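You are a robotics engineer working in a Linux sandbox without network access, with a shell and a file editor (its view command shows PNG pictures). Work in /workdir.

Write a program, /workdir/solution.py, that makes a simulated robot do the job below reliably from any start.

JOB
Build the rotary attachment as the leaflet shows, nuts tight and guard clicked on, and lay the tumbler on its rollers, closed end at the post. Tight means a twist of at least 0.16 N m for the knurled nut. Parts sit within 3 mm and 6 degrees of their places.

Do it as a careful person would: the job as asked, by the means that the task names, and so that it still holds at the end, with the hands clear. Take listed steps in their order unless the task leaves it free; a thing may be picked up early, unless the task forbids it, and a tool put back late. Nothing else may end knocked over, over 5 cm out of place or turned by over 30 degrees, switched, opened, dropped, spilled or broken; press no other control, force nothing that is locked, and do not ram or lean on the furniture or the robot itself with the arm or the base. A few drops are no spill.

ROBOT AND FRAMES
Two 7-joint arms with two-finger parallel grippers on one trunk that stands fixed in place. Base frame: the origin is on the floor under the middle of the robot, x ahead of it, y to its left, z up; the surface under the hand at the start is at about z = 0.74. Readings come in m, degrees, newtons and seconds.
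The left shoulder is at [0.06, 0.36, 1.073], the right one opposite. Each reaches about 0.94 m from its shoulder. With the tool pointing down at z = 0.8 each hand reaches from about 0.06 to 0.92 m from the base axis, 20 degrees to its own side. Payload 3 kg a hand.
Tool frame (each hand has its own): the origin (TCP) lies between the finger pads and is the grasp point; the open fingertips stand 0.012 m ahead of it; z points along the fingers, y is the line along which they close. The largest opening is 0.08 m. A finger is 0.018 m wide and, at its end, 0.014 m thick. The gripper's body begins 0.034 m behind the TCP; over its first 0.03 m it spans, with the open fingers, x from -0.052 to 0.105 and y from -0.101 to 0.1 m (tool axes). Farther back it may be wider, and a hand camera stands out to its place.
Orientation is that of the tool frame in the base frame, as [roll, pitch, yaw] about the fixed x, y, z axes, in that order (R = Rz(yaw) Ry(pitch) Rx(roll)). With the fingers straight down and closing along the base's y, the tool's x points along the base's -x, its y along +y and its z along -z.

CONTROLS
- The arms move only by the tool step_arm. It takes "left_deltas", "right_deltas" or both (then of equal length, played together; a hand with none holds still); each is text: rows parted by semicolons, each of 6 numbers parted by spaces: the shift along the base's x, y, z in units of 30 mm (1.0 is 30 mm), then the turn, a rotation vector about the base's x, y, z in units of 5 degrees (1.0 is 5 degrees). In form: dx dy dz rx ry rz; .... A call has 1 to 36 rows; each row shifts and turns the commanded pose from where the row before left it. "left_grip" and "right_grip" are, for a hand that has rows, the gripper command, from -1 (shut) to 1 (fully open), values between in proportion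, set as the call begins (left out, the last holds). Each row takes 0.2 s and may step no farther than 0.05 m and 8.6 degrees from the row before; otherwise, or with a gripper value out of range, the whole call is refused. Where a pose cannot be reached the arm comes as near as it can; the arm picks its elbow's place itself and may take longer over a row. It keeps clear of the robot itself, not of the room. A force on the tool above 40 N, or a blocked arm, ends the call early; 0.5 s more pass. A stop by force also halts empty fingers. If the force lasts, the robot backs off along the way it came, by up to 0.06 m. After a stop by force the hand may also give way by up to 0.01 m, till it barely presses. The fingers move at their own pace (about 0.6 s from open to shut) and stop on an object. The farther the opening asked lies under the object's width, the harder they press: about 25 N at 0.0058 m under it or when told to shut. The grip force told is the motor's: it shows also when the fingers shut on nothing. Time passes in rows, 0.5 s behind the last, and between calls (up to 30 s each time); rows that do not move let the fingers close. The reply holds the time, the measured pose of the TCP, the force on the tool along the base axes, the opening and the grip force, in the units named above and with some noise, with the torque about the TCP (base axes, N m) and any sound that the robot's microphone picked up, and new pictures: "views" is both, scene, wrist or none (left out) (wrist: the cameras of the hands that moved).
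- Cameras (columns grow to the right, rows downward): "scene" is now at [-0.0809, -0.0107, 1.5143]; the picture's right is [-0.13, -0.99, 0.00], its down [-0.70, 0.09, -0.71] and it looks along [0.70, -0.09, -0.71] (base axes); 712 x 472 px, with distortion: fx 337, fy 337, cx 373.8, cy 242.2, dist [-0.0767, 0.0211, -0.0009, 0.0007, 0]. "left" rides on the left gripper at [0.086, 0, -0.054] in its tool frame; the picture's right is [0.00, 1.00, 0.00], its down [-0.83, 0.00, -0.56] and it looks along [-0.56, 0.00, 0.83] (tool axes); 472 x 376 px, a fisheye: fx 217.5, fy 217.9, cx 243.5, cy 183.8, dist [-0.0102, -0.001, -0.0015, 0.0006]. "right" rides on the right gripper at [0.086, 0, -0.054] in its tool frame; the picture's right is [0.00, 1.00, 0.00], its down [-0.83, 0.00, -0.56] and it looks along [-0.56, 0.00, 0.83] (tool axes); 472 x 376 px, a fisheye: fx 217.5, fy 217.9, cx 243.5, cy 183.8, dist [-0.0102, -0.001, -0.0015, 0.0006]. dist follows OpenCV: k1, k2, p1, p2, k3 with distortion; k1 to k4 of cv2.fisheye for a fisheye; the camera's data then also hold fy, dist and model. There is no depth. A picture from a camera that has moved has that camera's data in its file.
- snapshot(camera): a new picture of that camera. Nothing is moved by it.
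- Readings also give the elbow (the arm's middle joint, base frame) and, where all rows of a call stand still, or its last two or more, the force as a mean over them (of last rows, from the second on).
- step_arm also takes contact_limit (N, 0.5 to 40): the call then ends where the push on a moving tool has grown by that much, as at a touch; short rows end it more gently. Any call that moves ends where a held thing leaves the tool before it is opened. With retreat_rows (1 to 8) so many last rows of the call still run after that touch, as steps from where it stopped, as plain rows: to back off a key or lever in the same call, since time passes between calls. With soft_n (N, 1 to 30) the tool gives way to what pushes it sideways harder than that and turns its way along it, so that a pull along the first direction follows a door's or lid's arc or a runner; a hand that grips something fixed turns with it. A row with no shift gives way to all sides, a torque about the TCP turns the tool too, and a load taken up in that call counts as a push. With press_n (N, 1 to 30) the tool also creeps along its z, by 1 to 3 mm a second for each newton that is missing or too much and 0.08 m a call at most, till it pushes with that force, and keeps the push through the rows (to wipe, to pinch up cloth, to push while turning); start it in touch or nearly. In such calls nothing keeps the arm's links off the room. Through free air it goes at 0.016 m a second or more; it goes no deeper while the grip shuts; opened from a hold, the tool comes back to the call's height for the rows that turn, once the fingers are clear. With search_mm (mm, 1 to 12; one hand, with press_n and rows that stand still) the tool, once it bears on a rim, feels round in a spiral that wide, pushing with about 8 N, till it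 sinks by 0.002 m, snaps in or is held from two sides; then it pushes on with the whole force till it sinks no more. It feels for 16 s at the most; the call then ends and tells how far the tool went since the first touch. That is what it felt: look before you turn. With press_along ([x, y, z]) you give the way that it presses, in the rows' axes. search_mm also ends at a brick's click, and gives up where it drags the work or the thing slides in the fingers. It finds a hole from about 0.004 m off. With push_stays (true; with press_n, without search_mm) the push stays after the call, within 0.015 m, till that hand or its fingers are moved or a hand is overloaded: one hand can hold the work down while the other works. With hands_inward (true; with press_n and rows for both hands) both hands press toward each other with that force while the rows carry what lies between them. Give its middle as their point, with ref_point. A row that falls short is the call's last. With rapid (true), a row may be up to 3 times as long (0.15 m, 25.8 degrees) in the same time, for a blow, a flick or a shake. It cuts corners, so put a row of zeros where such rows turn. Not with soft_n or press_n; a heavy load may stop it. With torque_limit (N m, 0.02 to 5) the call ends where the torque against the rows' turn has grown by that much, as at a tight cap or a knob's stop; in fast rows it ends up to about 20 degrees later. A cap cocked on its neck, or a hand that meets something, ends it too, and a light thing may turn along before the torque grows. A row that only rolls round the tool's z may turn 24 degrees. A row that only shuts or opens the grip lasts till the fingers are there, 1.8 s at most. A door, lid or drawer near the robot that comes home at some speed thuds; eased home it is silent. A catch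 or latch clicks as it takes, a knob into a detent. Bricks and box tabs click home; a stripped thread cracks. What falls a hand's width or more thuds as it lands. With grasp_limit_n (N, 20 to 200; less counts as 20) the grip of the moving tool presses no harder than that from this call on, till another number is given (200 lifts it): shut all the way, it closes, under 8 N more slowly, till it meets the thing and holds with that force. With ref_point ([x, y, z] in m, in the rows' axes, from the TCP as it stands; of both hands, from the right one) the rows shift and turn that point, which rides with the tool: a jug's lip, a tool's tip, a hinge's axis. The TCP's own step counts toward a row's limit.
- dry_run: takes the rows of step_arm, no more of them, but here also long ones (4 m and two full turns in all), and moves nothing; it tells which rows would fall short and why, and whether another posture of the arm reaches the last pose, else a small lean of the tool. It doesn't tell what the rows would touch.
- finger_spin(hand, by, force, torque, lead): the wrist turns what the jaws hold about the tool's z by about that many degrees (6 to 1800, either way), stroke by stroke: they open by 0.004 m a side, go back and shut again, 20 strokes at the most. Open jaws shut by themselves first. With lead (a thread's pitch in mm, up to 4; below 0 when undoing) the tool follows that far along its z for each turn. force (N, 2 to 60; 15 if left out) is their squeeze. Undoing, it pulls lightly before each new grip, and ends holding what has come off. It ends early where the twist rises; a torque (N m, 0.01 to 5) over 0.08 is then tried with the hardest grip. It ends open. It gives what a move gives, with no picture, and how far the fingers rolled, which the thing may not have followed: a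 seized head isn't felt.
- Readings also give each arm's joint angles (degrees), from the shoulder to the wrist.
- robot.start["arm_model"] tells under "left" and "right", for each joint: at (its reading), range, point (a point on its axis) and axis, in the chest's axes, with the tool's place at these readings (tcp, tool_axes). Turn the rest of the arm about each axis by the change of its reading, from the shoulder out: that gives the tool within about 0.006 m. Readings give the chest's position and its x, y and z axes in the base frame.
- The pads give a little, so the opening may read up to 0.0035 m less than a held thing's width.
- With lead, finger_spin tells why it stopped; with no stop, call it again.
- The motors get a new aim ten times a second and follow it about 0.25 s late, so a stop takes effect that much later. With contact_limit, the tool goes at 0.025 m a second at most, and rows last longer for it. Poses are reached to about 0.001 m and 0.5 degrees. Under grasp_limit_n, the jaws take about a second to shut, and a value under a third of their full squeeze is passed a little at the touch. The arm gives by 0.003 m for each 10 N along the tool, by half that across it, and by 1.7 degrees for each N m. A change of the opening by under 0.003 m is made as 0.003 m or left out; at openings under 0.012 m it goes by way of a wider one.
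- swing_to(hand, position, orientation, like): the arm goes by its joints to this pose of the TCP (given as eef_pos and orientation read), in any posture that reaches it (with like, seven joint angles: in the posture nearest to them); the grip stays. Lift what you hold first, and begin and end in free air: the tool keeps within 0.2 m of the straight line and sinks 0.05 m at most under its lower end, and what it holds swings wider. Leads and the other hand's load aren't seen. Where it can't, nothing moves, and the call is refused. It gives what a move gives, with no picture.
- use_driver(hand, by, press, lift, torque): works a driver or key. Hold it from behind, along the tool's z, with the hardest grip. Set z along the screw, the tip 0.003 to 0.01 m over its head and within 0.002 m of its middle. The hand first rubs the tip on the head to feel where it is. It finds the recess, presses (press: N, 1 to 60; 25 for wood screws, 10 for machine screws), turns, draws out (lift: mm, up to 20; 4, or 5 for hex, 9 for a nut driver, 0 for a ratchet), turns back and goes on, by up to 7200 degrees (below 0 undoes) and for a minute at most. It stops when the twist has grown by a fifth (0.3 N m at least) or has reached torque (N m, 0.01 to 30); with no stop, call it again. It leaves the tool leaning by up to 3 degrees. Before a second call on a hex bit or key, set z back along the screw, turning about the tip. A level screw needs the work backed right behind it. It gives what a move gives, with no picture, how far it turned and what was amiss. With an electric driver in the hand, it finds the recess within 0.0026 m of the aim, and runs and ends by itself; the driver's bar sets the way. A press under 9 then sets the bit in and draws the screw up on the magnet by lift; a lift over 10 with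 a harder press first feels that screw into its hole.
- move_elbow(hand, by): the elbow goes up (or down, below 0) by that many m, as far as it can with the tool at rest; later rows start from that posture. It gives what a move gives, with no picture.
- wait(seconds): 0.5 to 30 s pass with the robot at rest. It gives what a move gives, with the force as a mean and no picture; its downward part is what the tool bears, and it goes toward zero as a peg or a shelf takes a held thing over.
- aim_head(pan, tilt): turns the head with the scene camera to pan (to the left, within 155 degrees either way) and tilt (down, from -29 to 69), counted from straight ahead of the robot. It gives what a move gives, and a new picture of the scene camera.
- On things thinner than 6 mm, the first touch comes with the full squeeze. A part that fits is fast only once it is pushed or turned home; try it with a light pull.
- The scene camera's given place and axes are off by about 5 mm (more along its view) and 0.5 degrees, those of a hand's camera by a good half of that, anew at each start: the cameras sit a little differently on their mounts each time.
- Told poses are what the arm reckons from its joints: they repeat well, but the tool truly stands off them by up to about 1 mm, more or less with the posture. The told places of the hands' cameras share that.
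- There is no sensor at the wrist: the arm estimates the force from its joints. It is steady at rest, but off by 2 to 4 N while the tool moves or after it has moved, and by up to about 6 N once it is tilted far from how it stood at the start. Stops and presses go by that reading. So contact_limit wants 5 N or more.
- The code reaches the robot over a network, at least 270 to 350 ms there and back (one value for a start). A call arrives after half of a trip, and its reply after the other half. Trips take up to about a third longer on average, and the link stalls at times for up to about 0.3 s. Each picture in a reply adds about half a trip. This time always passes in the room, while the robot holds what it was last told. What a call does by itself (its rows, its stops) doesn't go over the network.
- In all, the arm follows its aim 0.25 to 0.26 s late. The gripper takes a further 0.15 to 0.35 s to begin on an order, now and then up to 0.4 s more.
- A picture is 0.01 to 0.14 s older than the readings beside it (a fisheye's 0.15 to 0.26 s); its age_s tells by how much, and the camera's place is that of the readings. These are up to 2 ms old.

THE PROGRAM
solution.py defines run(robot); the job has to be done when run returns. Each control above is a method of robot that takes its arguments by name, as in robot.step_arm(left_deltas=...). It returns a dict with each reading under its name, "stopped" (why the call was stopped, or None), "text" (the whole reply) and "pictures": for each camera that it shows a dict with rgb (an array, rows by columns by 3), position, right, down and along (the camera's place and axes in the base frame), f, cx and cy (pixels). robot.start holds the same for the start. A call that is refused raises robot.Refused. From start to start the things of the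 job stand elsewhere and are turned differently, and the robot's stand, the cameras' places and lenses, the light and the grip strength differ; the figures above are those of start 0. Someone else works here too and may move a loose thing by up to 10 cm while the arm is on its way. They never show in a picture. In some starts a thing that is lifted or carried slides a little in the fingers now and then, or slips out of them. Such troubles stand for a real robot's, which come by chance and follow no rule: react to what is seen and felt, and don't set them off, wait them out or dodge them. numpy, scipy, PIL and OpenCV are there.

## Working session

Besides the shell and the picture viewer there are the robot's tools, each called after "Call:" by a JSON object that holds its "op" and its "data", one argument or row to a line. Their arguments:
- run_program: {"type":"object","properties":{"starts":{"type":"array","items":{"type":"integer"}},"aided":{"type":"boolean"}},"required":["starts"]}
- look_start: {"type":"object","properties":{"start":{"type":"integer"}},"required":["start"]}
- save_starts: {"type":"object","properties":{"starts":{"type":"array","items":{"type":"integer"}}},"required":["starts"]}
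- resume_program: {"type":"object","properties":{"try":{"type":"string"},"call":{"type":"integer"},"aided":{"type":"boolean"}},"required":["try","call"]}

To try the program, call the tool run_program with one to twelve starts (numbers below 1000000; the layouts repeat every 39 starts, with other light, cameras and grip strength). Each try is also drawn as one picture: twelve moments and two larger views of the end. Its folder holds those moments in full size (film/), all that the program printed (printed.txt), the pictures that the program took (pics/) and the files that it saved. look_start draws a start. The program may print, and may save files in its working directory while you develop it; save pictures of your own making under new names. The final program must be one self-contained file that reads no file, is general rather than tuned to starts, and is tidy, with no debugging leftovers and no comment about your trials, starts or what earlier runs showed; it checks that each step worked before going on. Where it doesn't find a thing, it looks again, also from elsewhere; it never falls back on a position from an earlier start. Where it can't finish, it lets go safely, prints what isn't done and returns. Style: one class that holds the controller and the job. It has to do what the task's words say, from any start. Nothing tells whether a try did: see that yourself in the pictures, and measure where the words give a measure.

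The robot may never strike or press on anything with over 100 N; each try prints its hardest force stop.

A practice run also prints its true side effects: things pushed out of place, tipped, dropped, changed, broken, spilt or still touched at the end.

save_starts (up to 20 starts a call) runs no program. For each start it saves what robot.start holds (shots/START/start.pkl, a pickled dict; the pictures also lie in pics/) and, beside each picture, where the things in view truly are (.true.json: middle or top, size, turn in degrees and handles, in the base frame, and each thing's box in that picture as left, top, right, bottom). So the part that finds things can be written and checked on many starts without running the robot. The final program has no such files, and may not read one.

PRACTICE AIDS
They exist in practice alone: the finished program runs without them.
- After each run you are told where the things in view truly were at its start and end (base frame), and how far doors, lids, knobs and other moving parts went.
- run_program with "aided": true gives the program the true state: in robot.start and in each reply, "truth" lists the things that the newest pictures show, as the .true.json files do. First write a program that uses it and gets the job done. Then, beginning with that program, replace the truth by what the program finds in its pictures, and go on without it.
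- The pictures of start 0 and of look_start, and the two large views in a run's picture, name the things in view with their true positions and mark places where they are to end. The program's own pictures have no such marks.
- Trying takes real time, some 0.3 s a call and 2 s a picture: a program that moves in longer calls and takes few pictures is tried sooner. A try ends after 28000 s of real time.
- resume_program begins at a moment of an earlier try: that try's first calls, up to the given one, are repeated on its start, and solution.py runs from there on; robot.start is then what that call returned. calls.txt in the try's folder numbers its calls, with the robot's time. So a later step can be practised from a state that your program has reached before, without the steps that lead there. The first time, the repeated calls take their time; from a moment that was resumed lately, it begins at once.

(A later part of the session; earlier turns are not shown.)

```bash
cd /workdir && sed -n 1,300p parts/e_job.py
```

```text
# ----------------------------------------------------------------------------------------- the job

CAMERA_ON_TOOL = np.array([0.086, 0, -0.054]), unit([-0.56, 0, 0.83])
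AS_TAKEN = (2 * MM, 0.2 * MM, 0.15 * MM, 0.001, 0.001, 0.002)
SLID = (2 * MM, 0.2 * MM, 3 * MM, 0.001, 0.001, 0.002)
SWUNG = (2 * MM, 0.2 * MM, 3 * MM, 0.002, 0.1, 0.002)
STAYING = (3 * MM, 3 * MM, 0.5 * MM, 0.0015, 0.0015, 0.03)
ON_PINS = (1 * MM, 1 * MM, 3 * MM, 0.04, 0.04, 0.03)
NEAR_SPANS = (12, 8, 5, 3, 1.5)
TWIN_DOUBT = 0.06
HOVER = 55 * MM
EMPTY = 6 * MM
NUT_PITCH = 1 * MM
NUT_OPEN, NUT_SOFT = 31 * MM, 19.5 * MM
NUT_TWIST = 0.16


class RotaryBuilder:
    """Drives the two arms through the leaflet's steps. A step that goes wrong raises RuntimeError."""

    def __init__(self, robot):
        self.robot = robot
        self.reply = robot.start
        self.cameras = {}
        self.aims = {hand: self.tool(hand) for hand in HANDS}
        self.things = []
        self.base = None
        self.desk = self.table_top = None
        self.strangers = None
        self.working = None
        self.held = None
        self.heard = ''
        self.setbacks = 0
        self.troubled = False
        self.chance = np.random.default_rng(0)

    def note(self, text):
        print(f'{self.reply["clock"]:6.1f} s  {text}')

    # Moving

    def tool(self, hand):
        turn = Rotation.from_euler('xyz', self.reply[f'{hand}_orientation'], degrees=True)
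        return frame(self.reply[f'{hand}_eef_pos'], turn.as_matrix())

    def opening(self, hand):
        return self.reply[f'{hand}_width']

    def anchored(self, hand):
        """Whether the fingers squeeze something that they do not carry."""
        return self.held is None and self.opening(hand) > 0.01 and self.reply[f'{hand}_gripper_force'] > 3

    def play(self, hand, poses, opening=None, look=False, **options):
        """Steps a hand through poses, a row each. Tells whether it got through without a stop."""
        poses = list(poses)
        poses += poses[-1:] * look
        if opening is not None:
            options[f'{hand}_grip'] = float(np.clip(opening / 0.04 - 1, -1, 1))
        for first in range(0, len(poses), 36):
            path = [self.aims[hand]] + poses[first:first + 36]
            rows = [np.r_[(b[:3, 3] - a[:3, 3]) / 0.03, np.degrees(rotvec(b[:3, :3] @ a[:3, :3].T)) / 5]
                    for a, b in zip(path, path[1:])]
            options[f'{hand}_deltas'] = ';'.join(' '.join(f'{v:.4f}' for v in row) for row in rows)
            if look and first + 36 >= len(poses):
                options['views'] = 'wrist'
            try:
                self.reply = self.robot.step_arm(**options)
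            except self.robot.Refused as refusal:
                raise RuntimeError(f'a move was refused: {refusal}')
            self.heard += str(self.reply.get('heard') or '')
            self.follow(hand, path, 'press_n' in options or 'soft_n' in options)
            if self.held:
                self.held.pose = self.tool(hand) @ self.held.in_hand
                if self.opening(hand) < EMPTY:
                    raise RuntimeError(f'the {self.held.kind.name} slipped out of the fingers')
            if self.reply['stopped']:
                return False
        return True

    def follow(self, hand, path, yielding):
        """Keeps track of the commanded pose, which the tool misses by a little each time."""
        tool, aim = self.tool(hand), path[-1]
        miss = tool[:3, 3] - aim[:3, 3]
        if "row's line" in self.reply['text']:
            way = unit(aim[:3, 3] - path[0][:3, 3])
            self.aims[hand] = shifted(aim, way * (miss @ way))
        elif yielding or self.reply['stopped'] or 'measured one' in self.reply['text'] or np.linalg.norm(miss) > 0.012:
            self.aims[hand] = tool
        elif np.linalg.norm(miss) < 2 * MM and not np.allclose(path[0], aim) and not self.anchored(hand):
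            turn = cv2.Rodrigues(0.25 * rotvec(tool[:3, :3] @ aim[:3, :3].T))[0]
            self.aims[hand] = frame(aim[:3, 3] + 0.25 * miss, turn @ aim[:3, :3])
        else:
            self.aims[hand] = aim

    def move(self, hand, pose, pace=0.045, **options):
        return self.play(hand, blend(hand, self.aims[hand], pose, pace), **options)

    def grip(self, hand, opening, rows=1):
        self.play(hand, [self.aims[hand]] * rows, opening)

    def home_in(self, hand, *poses):
        """Moves slowly through some poses nearby."""
        stops = [self.aims[hand], *poses]
        if not self.play(hand, [pose for a, b in zip(stops, stops[1:]) for pose in blend(hand, a, b, 0.02)]):
            raise RuntimeError(f'the {hand} hand was stopped: {self.reply["stopped"]}')

    def others(self, *excepted):
        return [thing for thing in self.things if all(thing is not other for other in excepted)]

    def ground(self, *without):
        return terrain(self.others(self.held, *without), self.strangers)

    def travel(self, hand, goal, opening=None, look=False):
        """Takes a hand up, over everything on the way, and down to a pose."""
        if self.working not in (None, hand):
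            self.park(self.working)
        self.working = hand
        start = self.aims[hand]
        points = np.vstack(hand_points(round(max(self.opening(hand), opening or 0) / MM)))
        if self.held:
            points = np.vstack([points, carry(self.held.in_hand, self.held.kind.skin)])
        corners = [start, goal]
        if np.linalg.norm(goal[:2, 3] - start[:2, 3]) > 6 * MM or np.linalg.norm(rotvec(goal[:3, :3] @ start[:3, :3].T)) > 0.1:
            track, ground = np.array([start] + blend(hand, start, goal, 0.012)), self.ground()
            room = np.minimum(headroom(ground.clear, spread_over(track, points)) - 15 * MM,
                              headroom(ground.far, posture(hand, track)[0][:, None]) - 0.06)
            if room.min() < 0:
                level = (track[:, 2, 3] - room).max()
                corners[1:1] = [shifted(pose, (level - pose[2, 3]) * Z) for pose in corners if pose[2, 3] < level]
        path = [pose for a, b in zip(corners, corners[1:]) for pose in blend(hand, a, b)]
        if not self.play(hand, path, opening, look):
            raise RuntimeError(f'the {hand} hand was stopped on its way: {self.reply["stopped"]}')
        if np.linalg.norm(self.tool(hand)[:3, 3] - goal[:3, 3]) > 0.01:
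            raise RuntimeError(f'the {hand} hand did not get to its place')

    def rise(self):
        """Takes the working hand straight up, above anything that may stand about unseen."""
        hand = self.working
        if hand and self.aims[hand][2, 3] < TABLE + 0.15:
            self.travel(hand, shifted(self.aims[hand], (TABLE + 0.16 - self.aims[hand][2, 3]) * Z))

    def park(self, hand):
        self.working = hand
        self.travel(hand, frame((0.42, 0.45 * HANDS[hand], 1.0), pointing(0, 0)))
        self.working = None

    # Looking

    def view(self, hand):
        """The newest picture of a hand's camera."""
        if hand not in (self.reply.get('pictures') or {}):
            self.reply = {**self.reply, **self.robot.snapshot(camera=hand)}
        picture, tool = self.reply['pictures'][hand], self.tool(hand)
        return view_of(picture, self.cameras.setdefault(hand, camera_of(picture, tool)), tool, self.opening(hand))

    def look_at(self, hand, point, yaw, distance=0.28):
        """A view of a point, from as near to the asked side as the arm allows; None if it allows none."""
        tools, costs = [], []
        for turn, lean, away in itertools.product(range(-90, 91, 15), (-15, 0, 15), (1, 1.2, 1.5)):
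            R = pointing(yaw + turn, lean)
            tools.append(frame(point - R @ (CAMERA_ON_TOOL[0] + away * distance * CAMERA_ON_TOOL[1]), R))
            costs.append(abs(turn) / 25 + 6 * (away - 1))
        tools = np.array(tools)
        tools[:, 2, 3] = np.maximum(tools[:, 2, 3], TABLE + (0.09 if self.strangers is not None else 0.17))
        costs = costs + rate(hand, np.array([shifted(tool, -0.025 * Z) for tool in tools]), 0.08, self.ground())
        if not np.isfinite(costs.min()):
            return None
        self.travel(hand, tools[costs.argmin()], None if self.held else 0.08, look=True)
        return self.view(hand)

    def locate(self, thing, views, spans, askew=True):
        """Fits a loose thing to the views: level on what it stands on, or askew if that matches clearly better."""
        kind, others = thing.kind, self.others(thing)
        heights, eye = relief_of(others), np.mean([eye_of(view)[:3, 3] for view in views], 0)
        free = Record(kind=kind, pose=thing.pose, quality=0)
        if askew or kind.loose:
            fit([free], views, others, [ASKEW], spans)
        best = Record(kind=kind, pose=settled(kind, levelled(kind, free.pose), heights, eye) if kind.seats else free.pose)
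        fit([best], views, others, [RESTING], spans)
        distance, turn = mismatch(kind, best.pose, free.pose)
        if distance < 5 * MM and turn < 4:
            best.quality = max(best.quality, free.quality - 0.03)
        elif free.quality > best.quality + 0.04:
            best, bearing = free, settled(kind, free.pose, heights, eye)
            if abs(bearing[2, 3] - free.pose[2, 3]) < 5 * MM:
                best.pose = bearing
        thing.pose, thing.quality, thing.support = best.pose, best.quality, best.support

    def recognise(self, thing, views):
        """Fits a loose thing to views, in its look-alike poses too. Tells whether they show it; if not, it keeps its pose."""
        was, fits = thing.pose, []
        for twin, doubt in [(np.eye(4), 0)] + [(twin, TWIN_DOUBT) for twin in thing.kind.twins]:
            thing.pose = was @ twin
            self.locate(thing, views, NEAR_SPANS)
            fits.append((thing.quality - doubt, thing.quality, thing.pose))
        _, thing.quality, pose = max(fits, key=lambda found: found[0])
        distance, turn = mismatch(thing.kind, was, pose)
        shown = thing.quality > CONVINCING * (0.7 if distance < 3 * MM and turn < 5 else 1)
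        thing.pose = pose if shown else was
        return shown

    def confirm(self, thing, views=None):
        """Brings a loose thing's pose up to date; it is sought anew if it is gone. Tells whether the given views were enough."""
        if views and self.recognise(thing, views):
            return True
        if not ((views := self.look_around(thing)) and self.recognise(thing, views)):
            self.note(f'the {thing.kind.name} is not where it was; looking for it')
            self.things, strangers = self.others(thing), self.strangers
            self.strangers = relief_of([thing], strangers)
            found = self.hunt(thing.kind, middle(thing))
            self.strangers = cleared(strangers, found)
        return False

    def believable(self, thing, views):
        """Whether a find is well inside two of the views, and not inside some known thing."""
        seen = sum(sample(open_field(view), project(view, middle(thing))) > 0.5 for view in views)
        rivals = [other for other in self.things if other.kind.seats and thing.kind.seats]
        return thing.quality > CONVINCING and seen > 1 and not any(overlap(thing, other) for other in rivals)

    def seek(self, kind, views, wanted, area=AREA, thorough=False):
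        """Up to so many things of a kind that these views show and that are not known yet, best first."""
        def enough(things):
            return sum(thing.quality > CERTAIN for thing in things) >= wanted

        found = []
        for up in kind.rests:
            symmetric = abs(up[2]) > 0.9 and len(kind.turns) > 1
            for guess in itertools.islice(scan(kind, up, views, self.things, area, self.table_top), wanted + 4):
                tried = [thing_of(kind, turned(guess, rot(Z, flip), carry(guess, kind.core))) for flip in ((0,) if symmetric else (0, 180))]
                for thing in tried:
                    self.locate(thing, views, (10, 6, 4), thorough)
                    if thing.quality > 0.6 * CONVINCING:
                        self.locate(thing, views, (4, 2.5, 1.5), thorough)
                best = max(tried, key=lambda thing: thing.quality)
                best.quality, best.up = best.quality - 0.04 * (up is not kind.rests[0]), up
                if self.believable(best, views):
                    rivals = [other for other in found if overlap(best, other)]
                    if all(other.quality < best.quality for other in rivals):
                        found = [other for other in found if not overlap(best, other)] + [best]
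                if enough(thing for thing in found if thing.up is up):
                    break
            if enough(found) and not (kind.loose or thorough):
                break
        return sorted(found, key=lambda thing: -thing.quality)[:wanted]

    def look_around(self, thing):
        """Two near views of a thing, from different sides."""
        point = middle(thing)
        return [view for yaw in (-45, 45) if (view := self.look_at(self.hand_for(point[1]), point, yaw, 0.18))]

    def hand_for(self, y):
        return 'left' if y > 0.1 or (y > -0.1 and self.working == 'left') else 'right'

    def hunt(self, kind, near):
        """Looks for one more thing of a kind: from several sides around a point, then all over the table."""
        around = np.clip([(near[i] - 0.18, near[i] + 0.18) for i in (0, 1)], *np.transpose(AREA)[..., None])
        rounds = [(around, [(near[0], near[1], yaw) for yaw in (0, 70, -70)])]
        for y in sorted((-0.25, 0.05, 0.35), key=lambda y: abs(y - near[1])):
            rounds.append((AREA, [(x, y, yaw) for x, yaw in ((0.6, 45), (0.85, 0), (0.7, -45))]))
        self.rise()
        for area, stops in rounds:
            views = []
            for x, y, yaw in stops:
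                views += filter(None, [self.look_at(self.hand_for(y), np.array([x, y, TABLE]), yaw)])
                for thing in self.seek(kind, views, 2, area, thorough=True) if len(views) > 1 else ():
                    if thing.quality > CERTAIN or yaw < 0:
                        self.things.append(thing)
                        if self.recognise(thing, self.look_around(thing) or views) and thing.quality > CONVINCING:
                            self.strangers = cleared(self.strangers, thing)
                            return thing
                        self.things.pop()
        raise RuntimeError(f'no {kind.name} was found')

    def survey(self):
        """Finds the base and maps the table around it."""
        views = [self.view(hand) for hand in HANDS]
        further = [(hand, np.array([x, 0.15 * side, TABLE])) for x in (0.75, 0.6, 0.9) for hand, side in HANDS.items()]
        while not self.find_base(views):
            if not further:
                raise RuntimeError('the base was not found')
            views += filter(None, [self.look_at(*further.pop(0), 0, 0.4)])
        self.map_table(self.tour())
        return True

    def tour(self):
        """Views of the table from all sides of the base."""
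        stations = {'right': (((-0.02, -0.30), 0), ((-0.02, -0.12), 80), ((-0.12, -0.12), 40), ((-0.04, -0.05), -15)),
                    'left': (((0.04, 0.30), 0), ((-0.12, 0.30), 20), ((-0.10, 0.10), -85), ((-0.03, 0.08), 0))}
        return [view for hand in sorted(stations, key=lambda hand: hand != self.working) for offset, yaw in stations[hand]
                if (view := self.look_at(hand, self.base.pose[:3, 3] + (*offset, 0), yaw))]

    def find_base(self, views):
        ways = [thing_of(BASE, guess @ frame(turn=rot(Z, flip)))
                for guess in itertools.islice(scan(BASE, Z, views, [], AREA), 1) for flip in (0, 180)]
        for way in ways:
            fit([way], views, [], [RESTING], spans=(12, 8, 5, 3))
        ways = [way for way in ways if way.quality > 0.2]
        if ways:
            self.base = max(ways, key=lambda way: way.quality)
            self.things = [self.base]
```

```bash
cd /workdir && sed -n 300,560p parts/e_job.py
```

```text
            self.things = [self.base]
        return bool(ways)

    def find_leaflet(self, views):
        """Finds the leaflet, which leans behind the base and faces the robot, so as to keep clear of it."""
        behind = (self.base.pose[0, 3] + 0.06, AREA[0][1] + 0.05), AREA[1]
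        ways = [thing_of(LEAFLET, guess @ frame(turn=rot(Z, 180 * (guess[0, 0] < 0))))
                for guess in itertools.islice(scan(LEAFLET, Z, views, self.things, behind), 4)]
        for way in ways:
            fit([way], views, self.things, [RESTING], spans=(12, 8, 6, 4, 2.5, 1.5))
        self.things += sorted((way for way in ways if way.quality > 0.7 * CONVINCING), key=lambda way: -way.quality)[:1]

    def map_table(self, views):
        """Calibrates the hand cameras on the base, then finds the parts and whatever else stands about."""
        cameras = list(self.cameras.values())
        self.find_base(views)
        fit(self.things, views, [], [RESTING], spans=(8, 6, 4, 2.5, 1.5), cameras=cameras)
        if self.base.quality < CONVINCING:
            raise RuntimeError('the base was not recognised')
        self.find_leaflet(views)
        self.desk, self.table_top = table_outlines(views, self.base.pose[1, 3])
        for kind in (TRAY, ROLLER, TUMBLER, MOTOR, GUARD, BAR, POST, BLOCK, NUT):
            self.things += self.seek(kind, views, len(kind.seats) or 1)
        for roller in self.loose(ROLLER):
            if roller.pose[2, 3] > TABLE + 0.018:
                yaw = math.degrees(math.atan2(roller.pose[1, 2], roller.pose[0, 2]))
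                self.things.append(thing_of(CRADLE, frame((*roller.pose[:2, 3], TABLE), rot(Z, yaw))))
        for tray in self.loose(TRAY):
            ends = [side * carry(inverse(tray.pose), middle(thing))[1] for kind, side in ((BAR, 1), (POST, -1)) for thing in self.loose(kind)]
            tray.pose = tray.pose @ frame(turn=rot(Z, 180 * (sum(ends) < 0)))
        sure = [thing for thing in self.things if any(thing.kind is kind for kind in (BASE, TRAY, BLOCK, MOTOR, GUARD, POST))]
        fit(sure, views, self.things, [RESTING] * len(sure), spans=(2.5, 1.5), cameras=cameras)
        self.strangers = carve(views, self.things, self.desk, self.table_top)

    def take_stock(self):
        """Finds all loose parts anew, since one that falls may knock others."""
        self.rise()
        views = self.tour()
        self.sight_base(views)
        for thing in self.loose():
            was = thing.pose
            if not self.recognise(thing, views):
                self.things = self.others(thing)
            elif np.all(np.less(mismatch(thing.kind, was, thing.pose), (3 * MM, 8))):
                thing.pose = was
        known = len(self.things)
        for kind in ORDER:
            self.things += self.seek(kind, views, self.missing(kind), thorough=True) if self.missing(kind) else []
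        self.strangers = carve(views, self.things, self.desk, self.table_top)
        for thing in self.things[known:]:
            if not (self.recognise(thing, self.look_around(thing) or views) and thing.quality > CONVINCING):
                self.things, self.strangers = self.others(thing), relief_of([thing], self.strangers)

    def missing(self, kind):
        return max(0, len(kind.seats) - sum(thing.kind is kind for thing in self.things))

    def loose(self, kind=None):
        return [thing for thing in self.things if thing.seat is None and (thing.kind is kind if kind else thing.kind.seats)]

    def seated(self, kind=None):
        return [thing for thing in self.things if thing.seat is not None and (kind is None or thing.kind is kind)]

    def assembly(self, parts, pose):
        """The base with some of its parts, as one thing that stands level at a pose."""
        shape = BASE.shape + [moved(solid, thing.seat) for thing in parts for solid in thing.kind.shape]
        yaw = math.degrees(math.atan2(pose[1, 0], pose[0, 0]))
        return Record(kind=Record(shape=shape, middle=BASE.middle), pose=frame((*pose[:2, 3], TABLE), rot(Z, yaw)))

    def sight_base(self, views, search=True):
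        """Brings the place of the base, and of all that sits on it, up to date. Tells whether the views show it."""
        fixed = [thing for thing in self.seated() if not thing.kind.round]
        whole = self.assembly(fixed, self.base.pose)
        fit([whole], views, self.others(self.base, *fixed), [STAYING], (8, 5, 3, 1.5))
        if search and whole.quality < 1.1 * CONVINCING:
            offsets = [step * np.array([math.cos(a), math.sin(a), 0]) for step in (0.012, 0.03, 0.06) for a in range(6)]
            guesses = [shifted(self.base.pose, offset) for offset in [0, *offsets]]
            guesses += [guess @ frame(turn=rot(Z, flip)) for flip in (0, 180)
                        for guess in itertools.islice(scan(BASE, Z, views, [], AREA), 1)]
            for guess in guesses:
                other = self.assembly(self.seated(), guess)
                for spans in ((25, 16, 12, 8), (8, 5, 3, 1.5)):
                    fit([other], views, self.others(self.base, *self.seated()), [RESTING], spans)
                whole = max(whole, other, key=lambda option: option.quality)
                if whole.quality > CERTAIN:
                    break
        if whole.quality < (0.9 if search else 1.1) * CONVINCING:
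            return False
        self.base.pose, self.base.quality = whole.pose, whole.quality
        for thing in self.seated():
            thing.pose = self.base.pose @ thing.seat
        return True

    def track_base(self, hand):
        """Sights the base in the newest view, or else from farther off. Tells whether the hand stayed where it was."""
        if self.sight_base([self.view(hand)]):
            return True
        self.note('the base is not where it was; looking for it')
        views = []
        for yaw in (0, 50, -50):
            views += filter(None, [self.look_at(hand, self.base.pose[:3, 3], yaw, 0.33)])
            if len(views) > 1 and self.sight_base(views):
                return False
        raise RuntimeError('the base was not found')

    def sight_held(self, view):
        """Finds how the held thing sits in the fingers: as it was taken, unless the view clearly shows otherwise."""
        thing, best = self.held, Record(merit=-1)
        axes, pads = view.tool[:3, :3] @ thing.axes, carry(view.tool, PAD_CENTRE * Z)
        downs, swinging = (0, 6 * MM, 12 * MM), 0.13 if thing.kind.radius > 0.04 else 0.25
        ways = [(thing.taken, AS_TAKEN, 0, 0, 0)] + [(thing.taken, SLID, 0.07, 0, down) for down in downs]
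        ways += [(thing.taken @ twin, SLID, 0.07 + TWIN_DOUBT, 0, 0) for twin in thing.kind.twins]
        ways += [(thing.taken, SWUNG, swinging, turn, down) for turn in (0, 12, -12, 25, -25) for down in downs]
        for taken, spreads, doubt, turn, down in ways:
            pinched = Record(shape=thing.kind.shape, middle=carry(inverse(taken), PAD_CENTRE * Z))
            guess = Record(kind=pinched, taken=taken, pose=shifted(turned(view.tool @ taken, rot(axes[:, 1], turn), pads), -down * axes[:, 2]))
            fit([guess], [view], self.others(thing), [spreads], NEAR_SPANS, axes)
            across, _, up = (middle(guess) - pads) @ axes / MM
            guess.merit = guess.quality - doubt - np.clip(0.02 * (abs(across) - 2), 0, 0.1) - np.clip(0.04 * (up - 1.5), 0, 0.1)
            best = max(best, guess, key=lambda option: option.merit)
            if best.merit > 0.68 and spreads is SWUNG:
                break
        thing.quality = best.quality
        if best.quality < 0.8 * CONVINCING:
            raise RuntimeError(f'the {thing.kind.name} is not seen clearly in the fingers')
        thing.pose, thing.taken, thing.in_hand = best.pose, best.taken, inverse(view.tool) @ best.pose

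    # Planning

    def leg(self, hand, thing, ground, picks, spots, rests, **options):
        """The cheapest way for a hand to take a thing to one of some spots, given what the grasps and the spots cost."""
        grasps = grasps_of(thing.kind)
        costs, tools = grasp_costs(hand, thing.kind, spots, PUT_SPARE, ground, picks[0][0] + grasps.cost, **options)
        spot, grasp = np.unravel_index((costs + rests[:, None]).argmin(), costs.shape)
        return Record(cost=costs[spot, grasp] + rests[spot] + 0.3 * (self.working not in (None, hand)), hand=hand, thing=thing,
                      ground=ground, grip=grasps.tool[grasp], width=grasps.width[grasp], target=spots[spot], rest=rests[spot],
                      tools=[picks[1][0, grasp], tools[spot, grasp]], stops=[], rough=False)

    def picks(self, thing, ground):
        """For each hand, the grasps on a thing as it lies. After setbacks, chance makes others come first."""
        noise = self.setbacks * self.chance.random(len(grasps_of(thing.kind).cost))
        return {hand: grasp_costs(hand, thing.kind, [thing.pose], ground.spare, ground, noise) for hand in HANDS}

    def hop(self, thing, ground, picks, stops):
        """The cheapest leg to a stopover."""
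        leg = cheapest(self.leg(hand, thing, ground, picks[hand], *stop, ease=True, tries=12) for hand in HANDS for stop in stops)
        if ground.slack and leg.cost > 12 + min((costs.min() for _, costs in stops), default=np.inf):
            leg = cheapest([leg, *self.fetches(thing, ground, stops)])
        leg.stops = stops
        return leg

    def fetches(self, thing, ground, stops):
        """Yields legs that take a thing any old how, from where no square grasp has room."""
        for hand in HANDS:
            for (cost, tool, width), (spots, rests) in itertools.product(rough_grips(hand, thing, ground), stops):
                grip = inverse(thing.pose) @ tool
                costs, tools = holds(hand, thing.kind, spots, grip[None], np.array([width]), PUT_SPARE, ground, ease=True)
                spot = np.argmin(costs[:, 0] + rests)
                yield Record(cost=cost + costs[spot, 0] + rests[spot] + 4 + self.setbacks * self.chance.random(), hand=hand, thing=thing,
                             ground=ground, grip=grip, width=width, target=spots[spot], rest=rests[spot], tools=[tool, tools[spot, 0]], rough=True)

    def route(self, thing, goal, ground, stops):
        """The first leg of the cheapest way to a goal: straight there, or by way of stopovers."""
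        picks, extra = self.picks(thing, ground), np.array([turning_cost(thing.kind, thing.pose)])
        best = cheapest(self.leg(hand, thing, ground, picks[hand], [goal], extra) for hand in HANDS)
        for thorough, enough in ((False, HOP_COST + 2), (True, 22)):
            if best.cost > enough and (ground.slack or np.isfinite([costs for costs, _ in picks.values()]).any()):
                best = cheapest([best, self.hop(thing, ground, picks, stops(thorough))])
        return best

    def grounds(self):
        """Ways to map the table without some things, ever more daring, with a cost for the risk."""
        return ((0, self.ground), (7, lambda *without: tight(self.ground(*without))),
                (25, lambda *without: tight(terrain(self.others(*without), None))))

    def finals(self, kind, goal):
        """For each hand, what each grasp costs at a goal, if need be after other parts have made way."""
        return {hand: np.min([grasp_costs(hand, kind, [goal], PUT_SPARE, ground(*without), risk + toll)[0][0]
                              for risk, ground in self.grounds() for toll, without in ((0, ()), (10, self.loose()))], 0) for hand in HANDS}

    def aside(self, thing, plan=None):
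        """A leg that takes a thing off the base and away from where work is to be done, above all that of a plan."""
        kind = thing.kind
        work = [middle(other) for other in self.loose() if other is not thing]
        work = np.array(work + [carry(self.base.pose, (u * MM, 0, 0)) for u in ROWS * 2 + (-113,)])
        allowed = self.desk & (relief_of([self.base]) == np.float32(TABLE))
        if plan:
            allowed &= ~in_the_way(plan, TABLE + np.ptp(kind.skin @ kind.rests[0]))

        def dislike(places):
            nearness = np.maximum(0, 1 - np.linalg.norm(places[:, None, :2] - work[:, :2], axis=2) / 0.18) ** 2
            return 12 * nearness.sum(1) + 2 * distance_from(middle(thing))(places) + 15 * np.maximum(0, places[:, 0] - 0.78)

        ups = kind.rests[:1] if angle(thing.pose[2, :3], kind.rests[0]) < 30 else kind.rests
        stops = stopovers(kind, ups, self.finals(kind, self.base.pose @ kind.seats[-1]), self.ground(), allowed, dislike, most=14)
        best = cheapest(())
        for risk, ground in self.grounds()[:2] if stops else ():
            if np.isinf(best.cost):
                best = self.hop(thing, ground(thing), self.picks(thing, ground(thing)), stops)
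                best.cost += risk + HOP_COST - min(costs.min() for _, costs in stops)
        return best

    def clear_plan(self, solve, kind):
        """What solve(ground maker) plans, unless a loose part should make way first: then the leg that moves it."""
        best, spare = cheapest(()), [thing for thing in self.loose() if thing.kind is not kind]
        for risk, ground in self.grounds():
            if best.cost > risk + 4:
                best = cheapest([best, dearer(solve(ground), risk)])
            if best.cost > risk + HOP_COST + 5 and spare:
                free = solve(lambda *without: ground(*without, *spare))
                if free.cost + risk + HOP_COST + 3 < best.cost:
                    blockers = [thing for thing in spare if np.isinf(rate(free.hand, np.array(free.tools), free.width + free.ground.spare / 2, ground(
                        free.thing, *(other for other in spare if other is not thing)))).any()]
                    for thing in blockers:
                        after = cheapest([solve(lambda *without: ground(*without, thing)), dearer(free, 8 * (len(blockers) - 1))])
                        best = cheapest([best, dearer(self.aside(thing, after), after.cost + risk + 1)])
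        if np.isinf(best.cost):
            raise RuntimeError(f'no hand has room for the {kind.name}')
        return best

    def plan(self, kind, goal):
        """The next leg toward having one of the loose things of a kind at a goal. Whatever lies on the base goes first."""
        for thing in self.loose(kind) if self.setbacks in (2, 5) else ():
            self.confirm(thing)
        if not self.loose(kind):
            self.hunt(kind, self.base.pose[:3, 3])
        strays = [thing for thing in self.loose() if gap(BASE.sign, carry(inverse(self.base.pose), middle(thing)) * [1, 1, 0] + 0.01 * Z) < 0]
        for thing in strays:
            if thing.kind is not kind and self.setbacks < 4 and np.isfinite((leg := self.aside(thing)).cost):
                return leg
        things = [thing for thing in strays if thing.kind is kind and self.setbacks < 4] or self.loose(kind)

        @lru_cache(None)
        def stops(thorough):
            dislike = distance_from(np.array([0.68, np.clip((middle(things[0])[1] + goal[1, 3]) / 2, -0.05, 0.15)]))
            ups, hops = (kind.rests, 3) if thorough else (kind.rests[:1], 1)
            return stopovers(kind, ups, self.finals(kind, goal), self.ground(), self.desk, dislike, hops)

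        def solve(ground):
            best = cheapest(())
            for thing in sorted(things, key=lambda t: np.linalg.norm(middle(t) - goal[:3, 3])):
                if best.cost > HOP_COST + 2:
                    best = cheapest([best, self.route(thing, goal, ground(thing), stops)])
            return best

        return self.clear_plan(solve, kind)

    def stroke(self, nut, ground):
        """The best clockwise stroke on a seated nut, long and with a deep grip: a hand and its tool poses, ten degrees apart."""
        grasps, options = grasps_of(NUT), []
        for hand, (grip, cost) in itertools.product(HANDS, zip(grasps.tool, grasps.cost)):
            if grip[2, 2] < -0.75:
                tools = np.array([frame(nut.pose[:3, 3], rot(Z, -yaw)) @ grip for yaw in range(0, 720, 10)])
                able = np.tile(np.isfinite(rate(hand, tools[:36], NUT_OPEN, ground)), 2)
                first, count = max(((i, np.argmin(np.r_[able[i:i + 28], False])) for i in range(36)), key=lambda run: run[1])
                cost = 2 * cost + (25 / (count - 1) if count > 3 else np.inf) + 6 * (1 + grip[2, 2]) + 0.3 * (hand != self.working)
                options.append(Record(cost=cost, hand=hand, thing=nut, ground=ground, width=0.026, tools=list(tools[first:first + count]),
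                                      grip=inverse(nut.pose) @ tools[first], sweep=10 * (count - 1)))
        return cheapest(options)
```

```bash
cd /workdir && cat parts/f_job.py; cat dev/z_dev.py
```

```text
    # Handling

    def take(self, leg):
        """Looks at a thing from just above and grips it. Tells False if it lay otherwise than the leg needs."""
        hand, thing, kind = leg.hand, leg.thing, leg.thing.kind
        grip, width, tool = leg.grip, leg.width, leg.tools[0]
        opening = min(width + leg.ground.spare, 0.08)
        expected = thing.pose = tool @ inverse(grip)
        hover = max(HOVER, carry(thing.pose, kind.skin)[:, 2].max() + 0.008 - lowest(tool[None], opening)[0])
        self.travel(hand, shifted(tool, hover * way_out(tool)), opening, look=True)
        if not self.confirm(thing, [self.view(hand)]):
            return False
        tools = np.array([shifted(thing.pose @ grip, lift * way_out(tool)) for lift in (0, MM, 2 * MM)])
        roomy = np.isfinite(rate(hand, tools, opening, tight(leg.ground)))
        if not (roomy.any() and np.all(np.less(mismatch(kind, expected, thing.pose), (0.01, 15)))):
            return False
        tool = tools[roomy.argmax()]
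        grip = inverse(thing.pose) @ tool
        self.home_in(hand, shifted(tool, (hover - 0.02) * way_out(tool)))
        if not self.move(hand, tool, 0.007, contact_limit=9) and self.tool(hand)[2, 3] > tool[2, 3] + 2 * MM:
            raise RuntimeError(f'the fingers met something on the way down to the {kind.name}')
        self.grip(hand, 0)
        slack = (inverse(self.tool(hand)) @ tool)[:3, 3] * [1, 0, 1]
        if leg.rough and self.opening(hand) > EMPTY:
            width, square = self.opening(hand), squared(kind, grip, self.opening(hand))
            grip = grip if square is None else square
        if not width - 3.5 * MM < self.opening(hand) < width + 2 * MM:
            raise RuntimeError(f'the fingers did not close on the {kind.name} as they should')
        thing.in_hand = thing.taken = shifted(inverse(grip), slack)
        thing.width, thing.home, thing.square = width, thing.pose, not leg.rough
        up = way_out(tool) @ tool[:3, :3]
        thing.axes, self.held = np.array([np.cross(Y, up), Y, up]).T, thing
        return True

    def let_go(self, hand):
        """Opens the fingers a little and draws them up, for a look at what they held."""
        self.held = None
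        self.grip(hand, min(self.opening(hand) + PUT_SPARE + 0.5 * MM, 0.08))
        tool = self.aims[hand]
        if not self.move(hand, shifted(tool, HOVER * way_out(tool)), 0.025, look=True):
            raise RuntimeError(f'the {hand} hand was stopped as it let go: {self.reply["stopped"]}')
        return self.view(hand)

    def put_away(self, hand, stops):
        """Sets the held thing down on the best of some stopovers or, if it is not held fit for them, anywhere else."""
        thing, ground, near = self.held, self.ground(), distance_from(np.array([0.68, 0.1 * HANDS[hand]]))
        anywhere = [(spots, 50 + 5 * rank + near(np.array(spots)[:, :3, 3])) for rank, up in enumerate(thing.kind.rests)
                    if (spots := free_spots(thing.kind, up, ground, self.desk, near))]
        ways = []
        for (spots, rests), (risk, margins) in itertools.product(stops + anywhere, ((0, ground), (4, tight(ground)))):
            costs, tools = holds(hand, thing.kind, spots, inverse(thing.in_hand)[None], np.array([thing.width]), PUT_SPARE, margins, ease=True)
            best = np.argmin(costs[:, 0] + rests)
            ways.append(Record(cost=costs[best, 0] + rests[best] + risk, tool=tools[best, 0], spot=spots[best]))
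        way = cheapest(ways)
        if np.isinf(way.cost):
            raise RuntimeError(f'there is no place to put the {thing.kind.name} down')
        self.travel(hand, shifted(way.tool, 0.015 * Z))
        self.move(hand, shifted(way.tool, -0.5 * MM * Z), 0.005, contact_limit=6)
        square = thing.square and mismatch(thing.kind, way.tool @ thing.in_hand, way.spot)[1] < 3
        view, thing.pose = self.let_go(hand), way.spot
        self.confirm(thing, [view] if square else None)

    def shift(self, leg):
        """Moves a thing to a spot on the table."""
        if self.take(leg):
            self.put_away(leg.hand, leg.stops)

    def insert(self, leg):
        """Carries the held thing over its place, lines it up by sight and lowers it there."""
        hand, thing, kind, ground = leg.hand, self.held, self.held.kind, leg.ground
        opening = thing.width + PUT_SPARE
        tool = hold(hand, kind, leg.target, inverse(thing.in_hand), opening, ground)
        if tool is None:
            raise RuntimeError(f'the {kind.name} cannot go to its place as it is held')
        seat = inverse(self.base.pose) @ tool @ thing.in_hand
        entry = shifted(seat, kind.entry)
        points = carry(self.base.pose @ entry, kind.skin)
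        high, gate = 8 * MM - headroom(ground.near, points), 3 * MM - headroom(ground.close, points)

        def aim(place, lift):
            return shifted(self.base.pose @ place @ inverse(thing.in_hand), lift * Z)

        def check_room():
            if np.isinf(rate(hand, aim(seat, MM)[None], opening, tight(terrain(self.others(thing), None)))[0]):
                raise RuntimeError(f'the hand has no room to bring the {kind.name} home as it is held')

        top = max(carry(other.pose, other.kind.skin)[:, 2].max() for other in [self.base, *self.seated()])
        for first in (max(high, top + 8 * MM - points[:, 2].min()), high):
            for lift in (first, high, high, high):
                self.travel(hand, aim(entry, lift), look=True)
                self.sight_held(self.view(hand))
                stayed = self.track_base(hand)
                check_room()
                if stayed and mismatch(kind, thing.pose, shifted(self.base.pose @ entry, high * Z))[0] < 6 * MM:
                    break
            else:
                raise RuntimeError(f'the {kind.name} cannot be lined up with its place')
            self.home_in(hand, aim(entry, high - 2 * MM), aim(entry, gate))
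            if kind is TUMBLER:
                self.move(hand, aim(seat, gate), 0.004, contact_limit=6)
            if self.lower(hand, aim(entry if kind is NUT else seat, -0.5 * MM)[2, 3]):
                return seat
            self.move(hand, shifted(self.tool(hand), (aim(entry, high)[2, 3] - self.tool(hand)[2, 3]) * Z), 0.02)
        raise RuntimeError(f'the {kind.name} does not go in')

    def lower(self, hand, height):
        """Lowers the held thing till the tool is at a height. Tells whether it can be let go there.

        Held up on a pin's tip, it is rubbed round till it drops on. A block that binds halfway down its
        long pin slides home by itself.
        """
        for tried, radius in enumerate((2.5, 3.5, 2.5, 4.5, None)):
            start = self.aims[hand]
            self.move(hand, shifted(start, (height - start[2, 3]) * Z), 0.007, contact_limit=7)
            short = self.tool(hand)[2, 3] - height
            if short < 2.5 * MM or radius is None or self.held.kind is TUMBLER:
                return short < 3.5 * MM
            if self.held.kind is BLOCK and tried and 15 * MM < short < 33 * MM:
                return True
            self.note(f'the {self.held.kind.name} is held up {short / MM:.0f} mm above its place')
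            start, times = self.aims[hand], np.linspace(0, 1, 23)
            swirl = radius * np.minimum(1, np.minimum(1.6 * times, 8 - 8 * times)) * np.exp(17j * times)
            depths = np.minimum(2.5 + 3.5 * times, short / MM + 1)
            self.play(hand, [shifted(start, np.array([side.real, side.imag, -depth]) * MM) for side, depth in zip(swirl, depths)])
            self.play(hand, [frame(self.tool(hand)[:3, 3], start[:3, :3])])

    def sits(self, thing, seat, views, within):
        """Whether the views show a thing in its seat; its pose is brought up to date either way."""
        thing.pose = self.base.pose @ seat
        self.sight_base(views)
        seen = Record(kind=thing.kind, pose=self.base.pose @ seat)
        fit([seen], views, self.others(thing), [ON_PINS], (10, 6, 4, 2.5, 1.5))
        distance, turn = mismatch(thing.kind, seen.pose, self.base.pose @ seat)
        thing.pose, thing.quality, thing.off = seen.pose, seen.quality, distance
        return seen.quality > 0.85 * CONVINCING and distance < within and turn < 5

    def check(self, thing, seat, view):
        """Whether a thing sits in its seat, by the view at hand or else by a look from two sides."""
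        return self.sits(thing, seat, [view], 2.5 * MM) or self.sits(thing, seat, self.look_around(thing), 3.5 * MM)

    def recover(self):
        """Brings the working hand back to being empty and clear after a step went wrong."""
        hand, thing = self.working, self.held
        if hand is None:
            return
        if thing is None:
            self.let_go(hand)
        elif self.opening(hand) < EMPTY:
            self.held, self.things = None, self.others(thing)
            self.take_stock()
            if self.missing(thing.kind):
                self.hunt(thing.kind, middle(thing))
        else:
            self.put_away(hand, [([thing.home], np.array([53]))])

    # The leaflet's steps

    def persist(self, step, patience):
        """Repeats a step until it tells that it is done, recovering from so many setbacks. Tells whether it got done."""
        self.setbacks = 0
        for _ in range(patience + 10):
            try:
                if self.troubled:
                    self.recover()
                    self.troubled = False
                if step():
                    return True
            except (RuntimeError, ValueError) as trouble:
                self.note(trouble)
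                self.setbacks, self.troubled = self.setbacks + 1, True
                if self.setbacks > patience:
                    break
        return False

    def mount(self, kind, seat):
        """Does one leg of bringing a loose thing of a kind into a seat. Tells whether it now sits there."""
        leg = self.plan(kind, self.base.pose @ shifted(seat, kind.entry * (kind is NUT)))
        if leg.stops:
            self.shift(leg)
        elif self.take(leg):
            thing, leg.target, self.heard = self.held, self.base.pose @ seat, ''
            place = self.insert(leg)
            if self.check(thing, shifted(place, kind.entry * (kind is NUT)), self.let_go(leg.hand)):
                thing.seat, thing.fast, thing.thread = place, kind is not NUT and kind is not GUARD, kind.entry[2]
                return True
            self.note(f'the {kind.name} does not sit in its place')
            self.confirm(thing)
        return False

    def twist(self, stroke, squeeze, degrees, step, **options):
        """Grips the nut, turns it clockwise, lets go and turns the hand back. Tells whether the turn was made in full."""
        hand, nut = stroke.hand, stroke.thing
        start = shifted(nut.pose @ stroke.grip, nut.thread * Z)
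        quick = 22 if start[2, 2] < -0.99 else 11

        def after(turn):
            return shifted(turned(start, rot(Z, -turn), nut.pose[:3, 3]), -min(nut.thread, turn / 360 * NUT_PITCH) * Z)

        if np.linalg.norm(start[:3, 3] - self.aims[hand][:3, 3]) > 0.5 * MM:
            self.home_in(hand, start)
        self.grip(hand, squeeze)
        if not 0.019 < self.opening(hand) < 0.0245:
            raise RuntimeError('the fingers did not close on the nut as they should')
        turns = np.linspace(0, degrees, math.ceil(degrees / min(step, quick)) + 2)[1:]
        free = self.play(hand, map(after, turns), rapid=step > 8, **options)
        if self.opening(hand) < 0.019:
            raise RuntimeError('the fingers slid off the nut')
        self.grip(hand, NUT_OPEN)
        made = degrees / 2 - math.degrees(rotvec(self.aims[hand][:3, :3] @ after(degrees / 2)[:3, :3].T)[2])
        made = float(np.clip(made, 0, degrees))
        sunk = min(nut.thread, made / 360 * NUT_PITCH)
        way_back = [shifted(turned(start, rot(Z, -turn), nut.pose[:3, 3]), -sunk * Z)
                    for turn in np.linspace(made, 0, math.ceil(made / quick) + 2)[1:]]
        nut.thread -= sunk
        if not self.play(hand, way_back, look=True, rapid=True):
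            raise RuntimeError(f'the {hand} hand was stopped over the nut: {self.reply["stopped"]}')
        self.sight_base([self.view(hand)], search=False)
        return free

    def tighten(self, nut):
        """Runs a nut down its stud, pulls it up with the hardest grip and tries whether it resists the twist asked for."""
        while (stroke := self.clear_plan(lambda ground: self.stroke(nut, ground(nut)), NUT)).thing is not nut:
            self.shift(stroke)
        hand, sweep, was = stroke.hand, stroke.sweep, nut.pose
        self.travel(hand, shifted(nut.pose @ stroke.grip, 0.04 * Z), NUT_OPEN, look=True)
        if not self.track_base(hand) or mismatch(NUT, was, nut.pose)[0] > 8 * MM:
            return False
        start = shifted(nut.pose @ stroke.grip, nut.thread * Z)
        self.home_in(hand, shifted(start, 0.02 * Z))
        if not self.move(hand, start, 0.005, contact_limit=9) and self.tool(hand)[2, 3] > start[2, 3] + 2 * MM:
            raise RuntimeError('the fingers met something on the way down to the nut')
        for _ in range(math.ceil(10 * 360 / sweep)):
            if nut.thread - sweep / 360 * NUT_PITCH > 0.4 * MM:
                self.twist(stroke, NUT_SOFT, sweep, 22)
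            elif not self.twist(stroke, 0, sweep, 11, torque_limit=1.2 * NUT_TWIST):
                break
        for _ in range(4):
            for _ in range(math.ceil(100 / sweep)):
                self.twist(stroke, 0, min(sweep, 100), 8)
            if resists := not self.twist(stroke, 0, min(sweep, 50), 4, torque_limit=1.2 * NUT_TWIST):
                break
        if not self.check(nut, nut.seat, self.let_go(hand)):
            raise RuntimeError('the nut is not down on its bar')
        if not resists:
            raise RuntimeError('the nut does not come tight')
        return True

    def click(self, guard):
        """Presses the guard down with shut fingers until it is heard to take."""
        top, ground = carry(guard.pose, (0, 0, 54 * MM)), self.ground()
        tips = hand_points(0)[0]
        tips = tips[tips[:, 2] > 0.011]
        turns = [pointing(yaw, lean) for yaw in range(0, 360, 15) for lean in (0, 10, 20, 30)]
        lowest = [(spots := tips @ R.T)[spots[:, 2] < spots[:, 2].min() + 0.5 * MM].mean(0) for R in turns]
        tools = np.array([frame(top + 4 * MM * Z - low, R) for R, low in zip(turns, lowest)])
        costs = {hand: rate(hand, tools, 0, ground) + 8 * (1 + tools[:, 2, 2]) + 0.3 * (hand != self.working) for hand in HANDS}
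        hand = min(HANDS, key=lambda hand: costs[hand].min())
        if np.isinf(costs[hand].min()):
            raise RuntimeError('no hand can press the guard')
        tool = tools[costs[hand].argmin()]
        self.travel(hand, shifted(tool, 0.01 * Z), 0)
        self.grip(hand, 0)
        self.home_in(hand, tool)
        self.move(hand, shifted(tool, -(0.022 + 0.004 * self.setbacks) * Z), 0.002, contact_limit=23 + 3 * self.setbacks)
        self.move(hand, shifted(self.tool(hand), HOVER * Z), 0.02)
        self.play(hand, [self.aims[hand]], 0.05, look=True)
        if not self.check(guard, guard.seat, self.view(hand)):
            raise RuntimeError('the guard is not in its place')
        if 'snap' not in self.heard and 'click' not in self.heard:
            raise RuntimeError('the guard did not click')
        return True

    def occupant(self, kind, seat):
        return next((thing for thing in self.seated(kind) if mismatch(kind, thing.seat, seat)[0] < 5 * MM), None)

    def build(self):
        """Goes through the leaflet's steps, as far as they can be done."""
        if self.strangers is None and not self.persist(self.survey, 2):
            return
        for kind in ORDER:
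            for seat in sorted(kind.seats, key=lambda seat: (seat[0, 3] > 0, -(self.base.pose @ seat)[0, 3])):
                if not self.occupant(kind, seat) and not self.persist(lambda: self.mount(kind, seat), 7):
                    return
                thing, fasten = self.occupant(kind, seat), self.tighten if kind is NUT else self.click
                thing.fast = thing.fast or self.persist(lambda: fasten(thing), 3)
                self.note(f'{kind.name}: ' + ('done' if thing.fast else 'in place, but not fast'))

    def withdraw(self):
        """Takes the working hand out of the way."""
        if self.working:
            self.park(self.working)
        return True

    def report(self):
        """Prints what is not done."""
        left = [f'{kind.name} not {"in place" if thing is None else "fast"}' for kind in ORDER for seat in kind.seats
                if (thing := self.occupant(kind, seat)) is None or not thing.fast]
        self.note('Not done: ' + ', '.join(left) if left else 'The attachment is built and the tumbler lies on its rollers.')

    def work(self):
        try:
            self.build()
        finally:
            self.troubled = self.troubled or self.held is not None or any(map(self.anchored, HANDS))
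            self.persist(self.withdraw, 2)
            self.report()


def run(robot):
    RotaryBuilder(robot).work()


# ---- development layer (not part of the final file)
import pickle, io, os, time, traceback, zlib
KINDS = {k.name: k for k in (BASE, TRAY, LEAFLET, CRADLE) + ORDER}
TRUE = {'rotary base': BASE, 'bearing block': BLOCK, 'stepper motor': MOTOR, 'drive roller': ROLLER, 'keeper bar': BAR,
        'knurled nut': NUT, 'gear guard': GUARD, 'stop post': POST, 'steel tumbler': TUMBLER}
class _P(pickle.Pickler):
    def persistent_id(self, o):
        if isinstance(o, Record) and getattr(o, 'name', None) in KINDS: return o.name
class _U(pickle.Unpickler):
    def persistent_load(self, n): return KINDS[n]
def _dumps(o):
    f = io.BytesIO(); _P(f).dump(o); return f.getvalue()
def read_log(folder):
    out = []
    with open(folder + '/log.pkl', 'rb') as f:
        while True:
            try: out.append(pickle.load(f))
            except Exception: return out
def reply_of(entry):
    r = dict(entry['reply']); r['pictures'] = {k: {**p, 'rgb': cv2.imdecode(p['rgb'], 1)} for k, p in (r.get('pictures') or {}).items()}; return r
def restore(b, log, n):
    """state as it was when call n had just been asked for"""
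    es = [e for e in log if e['n'] <= n]
    vars(b).update(_U(io.BytesIO(es[-1]['state'])).load())
    maps = [e['maps'] for e in es if e['maps']]
    if maps: m = pickle.loads(zlib.decompress(maps[-1])); b.strangers, b.table_top, b.desk = m[0], m[1], m[-1]
    if b.held and not hasattr(b.held, 'taken'): b.held.taken = b.held.in_hand
class Tap:
    def __init__(s, robot): s.r = robot; s.start = robot.start; s.Refused = robot.Refused; s.n = 0; s.sig = None; s.f = open('log.pkl', 'wb'); s.truth = {}
    def write(s, name, kw, reply):
        b = s.b; saved = [(t, vars(t).pop('relief', None)) for t in b.things + [b.held] * bool(b.held)]
        state = _dumps({k: v for k, v in vars(b).items() if k not in ('robot', 'reply', 'strangers', 'table_top', 'desk')})
        for t, r in saved:
            if r is not None: t.relief = r
        sig = None if b.strangers is None else float(b.strangers.sum(dtype=np.float64))
        maps = zlib.compress(pickle.dumps((b.strangers, b.table_top, b.desk)), 1) if sig != s.sig else None; s.sig = sig
        r = dict(reply); r['pictures'] = {k: {**p, 'rgb': cv2.imencode('.png', np.asarray(p['rgb']))[1]} for k, p in (r.get('pictures') or {}).items()}
        stack = '>'.join(f.name for f in traceback.extract_stack() if f.name in vars(RotaryBuilder) and f.name not in ('build', 'play', 'work', 'persist'))
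        pickle.dump(dict(n=s.n, name=name, kw=kw, reply=r, state=state, maps=maps, stack=stack), s.f); s.f.flush()
    def __getattr__(s, name):
        def call(**kw):
            reply = getattr(s.r, name)(**kw); s.n += 1; s.write(name, kw, reply)
            if reply.get('stopped') and 'press_n' not in kw and 'contact_limit' not in kw: s.b.log(f'STOP {reply["stopped"]}')
            return reply
        return call
def true_error(reply, thing):
    T = reply.get('truth') or []; T = T['things'] if isinstance(T, dict) else T
    c = [(middle(thing) - t['centre'], t) for t in T if TRUE.get(t['name']) is thing.kind]
    if not c: return ''
    d, t = min(c, key=lambda e: np.linalg.norm(e[0]))
    yaw = math.degrees(math.atan2(thing.pose[1, 0], thing.pose[0, 0]))
    return 'err %s yaw %.1f/%s tilt %.1f/%s' % (np.round(d / MM, 1), yaw, t['yaw'], angle(thing.pose[:3, 2], Z), t['tilt'])
class Dev(RotaryBuilder):
    def log(self, text):
        with open('trace.txt', 'a') as f: f.write(f'{self.robot.n:4d} {self.reply["clock"]:6.1f} {text}\n')
    def note(self, text):
        self.log('* %s' % text)
        if isinstance(text, ValueError): self.log(traceback.format_exc())
        if not str(text).endswith((': done','above its place')) and not str(text).startswith('press'): print(f'{self.robot.n} {str(text)[:110]}')
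    def tell(self, tag, t): self.log('  %s %s q%.2f %s %s' % (tag, t.kind.name, getattr(t, 'quality', -1), np.round(middle(t) / MM).astype(int), true_error(self.reply, t)))
    def map_table(self, views):
        super().map_table(views)
        for t in self.things:
            if t.kind is not CRADLE: self.tell('map', t)
    def recognise(self, thing, views):
        was = thing.pose; ok = super().recognise(thing, views); d, a = mismatch(thing.kind, was, thing.pose)
        self.tell('see%d(%s moved %.1f %.0f)' % (len(views), ok, d / MM, a), thing); return ok
    def sight_held(self, view):
        was = self.held.in_hand
        try: super().sight_held(view)
        finally: self.tell('held(slid %s %.1f)' % (np.round((carry(self.held.in_hand, self.held.kind.middle) - carry(was, self.held.kind.middle)) / MM, 1), mismatch(self.held.kind, was, self.held.in_hand)[1]), self.held)
    def sight_base(self, views, **k):
        was = self.base.pose; ok = super().sight_base(views, **k); self.tell('base(%s moved %s %.2f)' % (ok, np.round((self.base.pose - was)[:2, 3] / MM, 1), mismatch(BASE, was, self.base.pose)[1]), self.base); return ok
    def sits(self, thing, seat, views, within):
        ok = super().sits(thing, seat, views, within); self.tell('sits(%s off %.1f)' % (ok, thing.off / MM), thing); return ok
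    def take(self, leg):
        self.log('take %s %s %s cost %.1f leans %s tight %d' % (leg.thing.kind.name, leg.hand, 'rough' if leg.rough else 'hop' if leg.stops else 'final', leg.cost, [round(angle(t[:3, 2], -Z)) for t in leg.tools if t is not None], leg.ground.slack))
        return super().take(leg)
def run(robot):
    tap = Tap(robot); b = tap.b = Dev(tap); tap.write('start', {}, robot.start)
    if RESUME:
        restore(b, read_log('/workdir/runs/' + RESUME[0]), RESUME[1] + 1); tap.n = RESUME[1]
        for c in b.cameras.values(): vars(c).setdefault('mount', frame((0.086,0,-0.054),np.array([[0,1,0],[-0.8267,0,-0.5626],[-0.5626,0,0.8267]]).T))
    try: ENTRY(b)
    except Exception:
        b.log(traceback.format_exc()); print(traceback.format_exc()[-150:])
    print('end', tap.n, 'calls', b.reply['clock'], 's; cpu %.0f' % time.process_time())
ENTRY = lambda b: b.work()
RESUME = None
```

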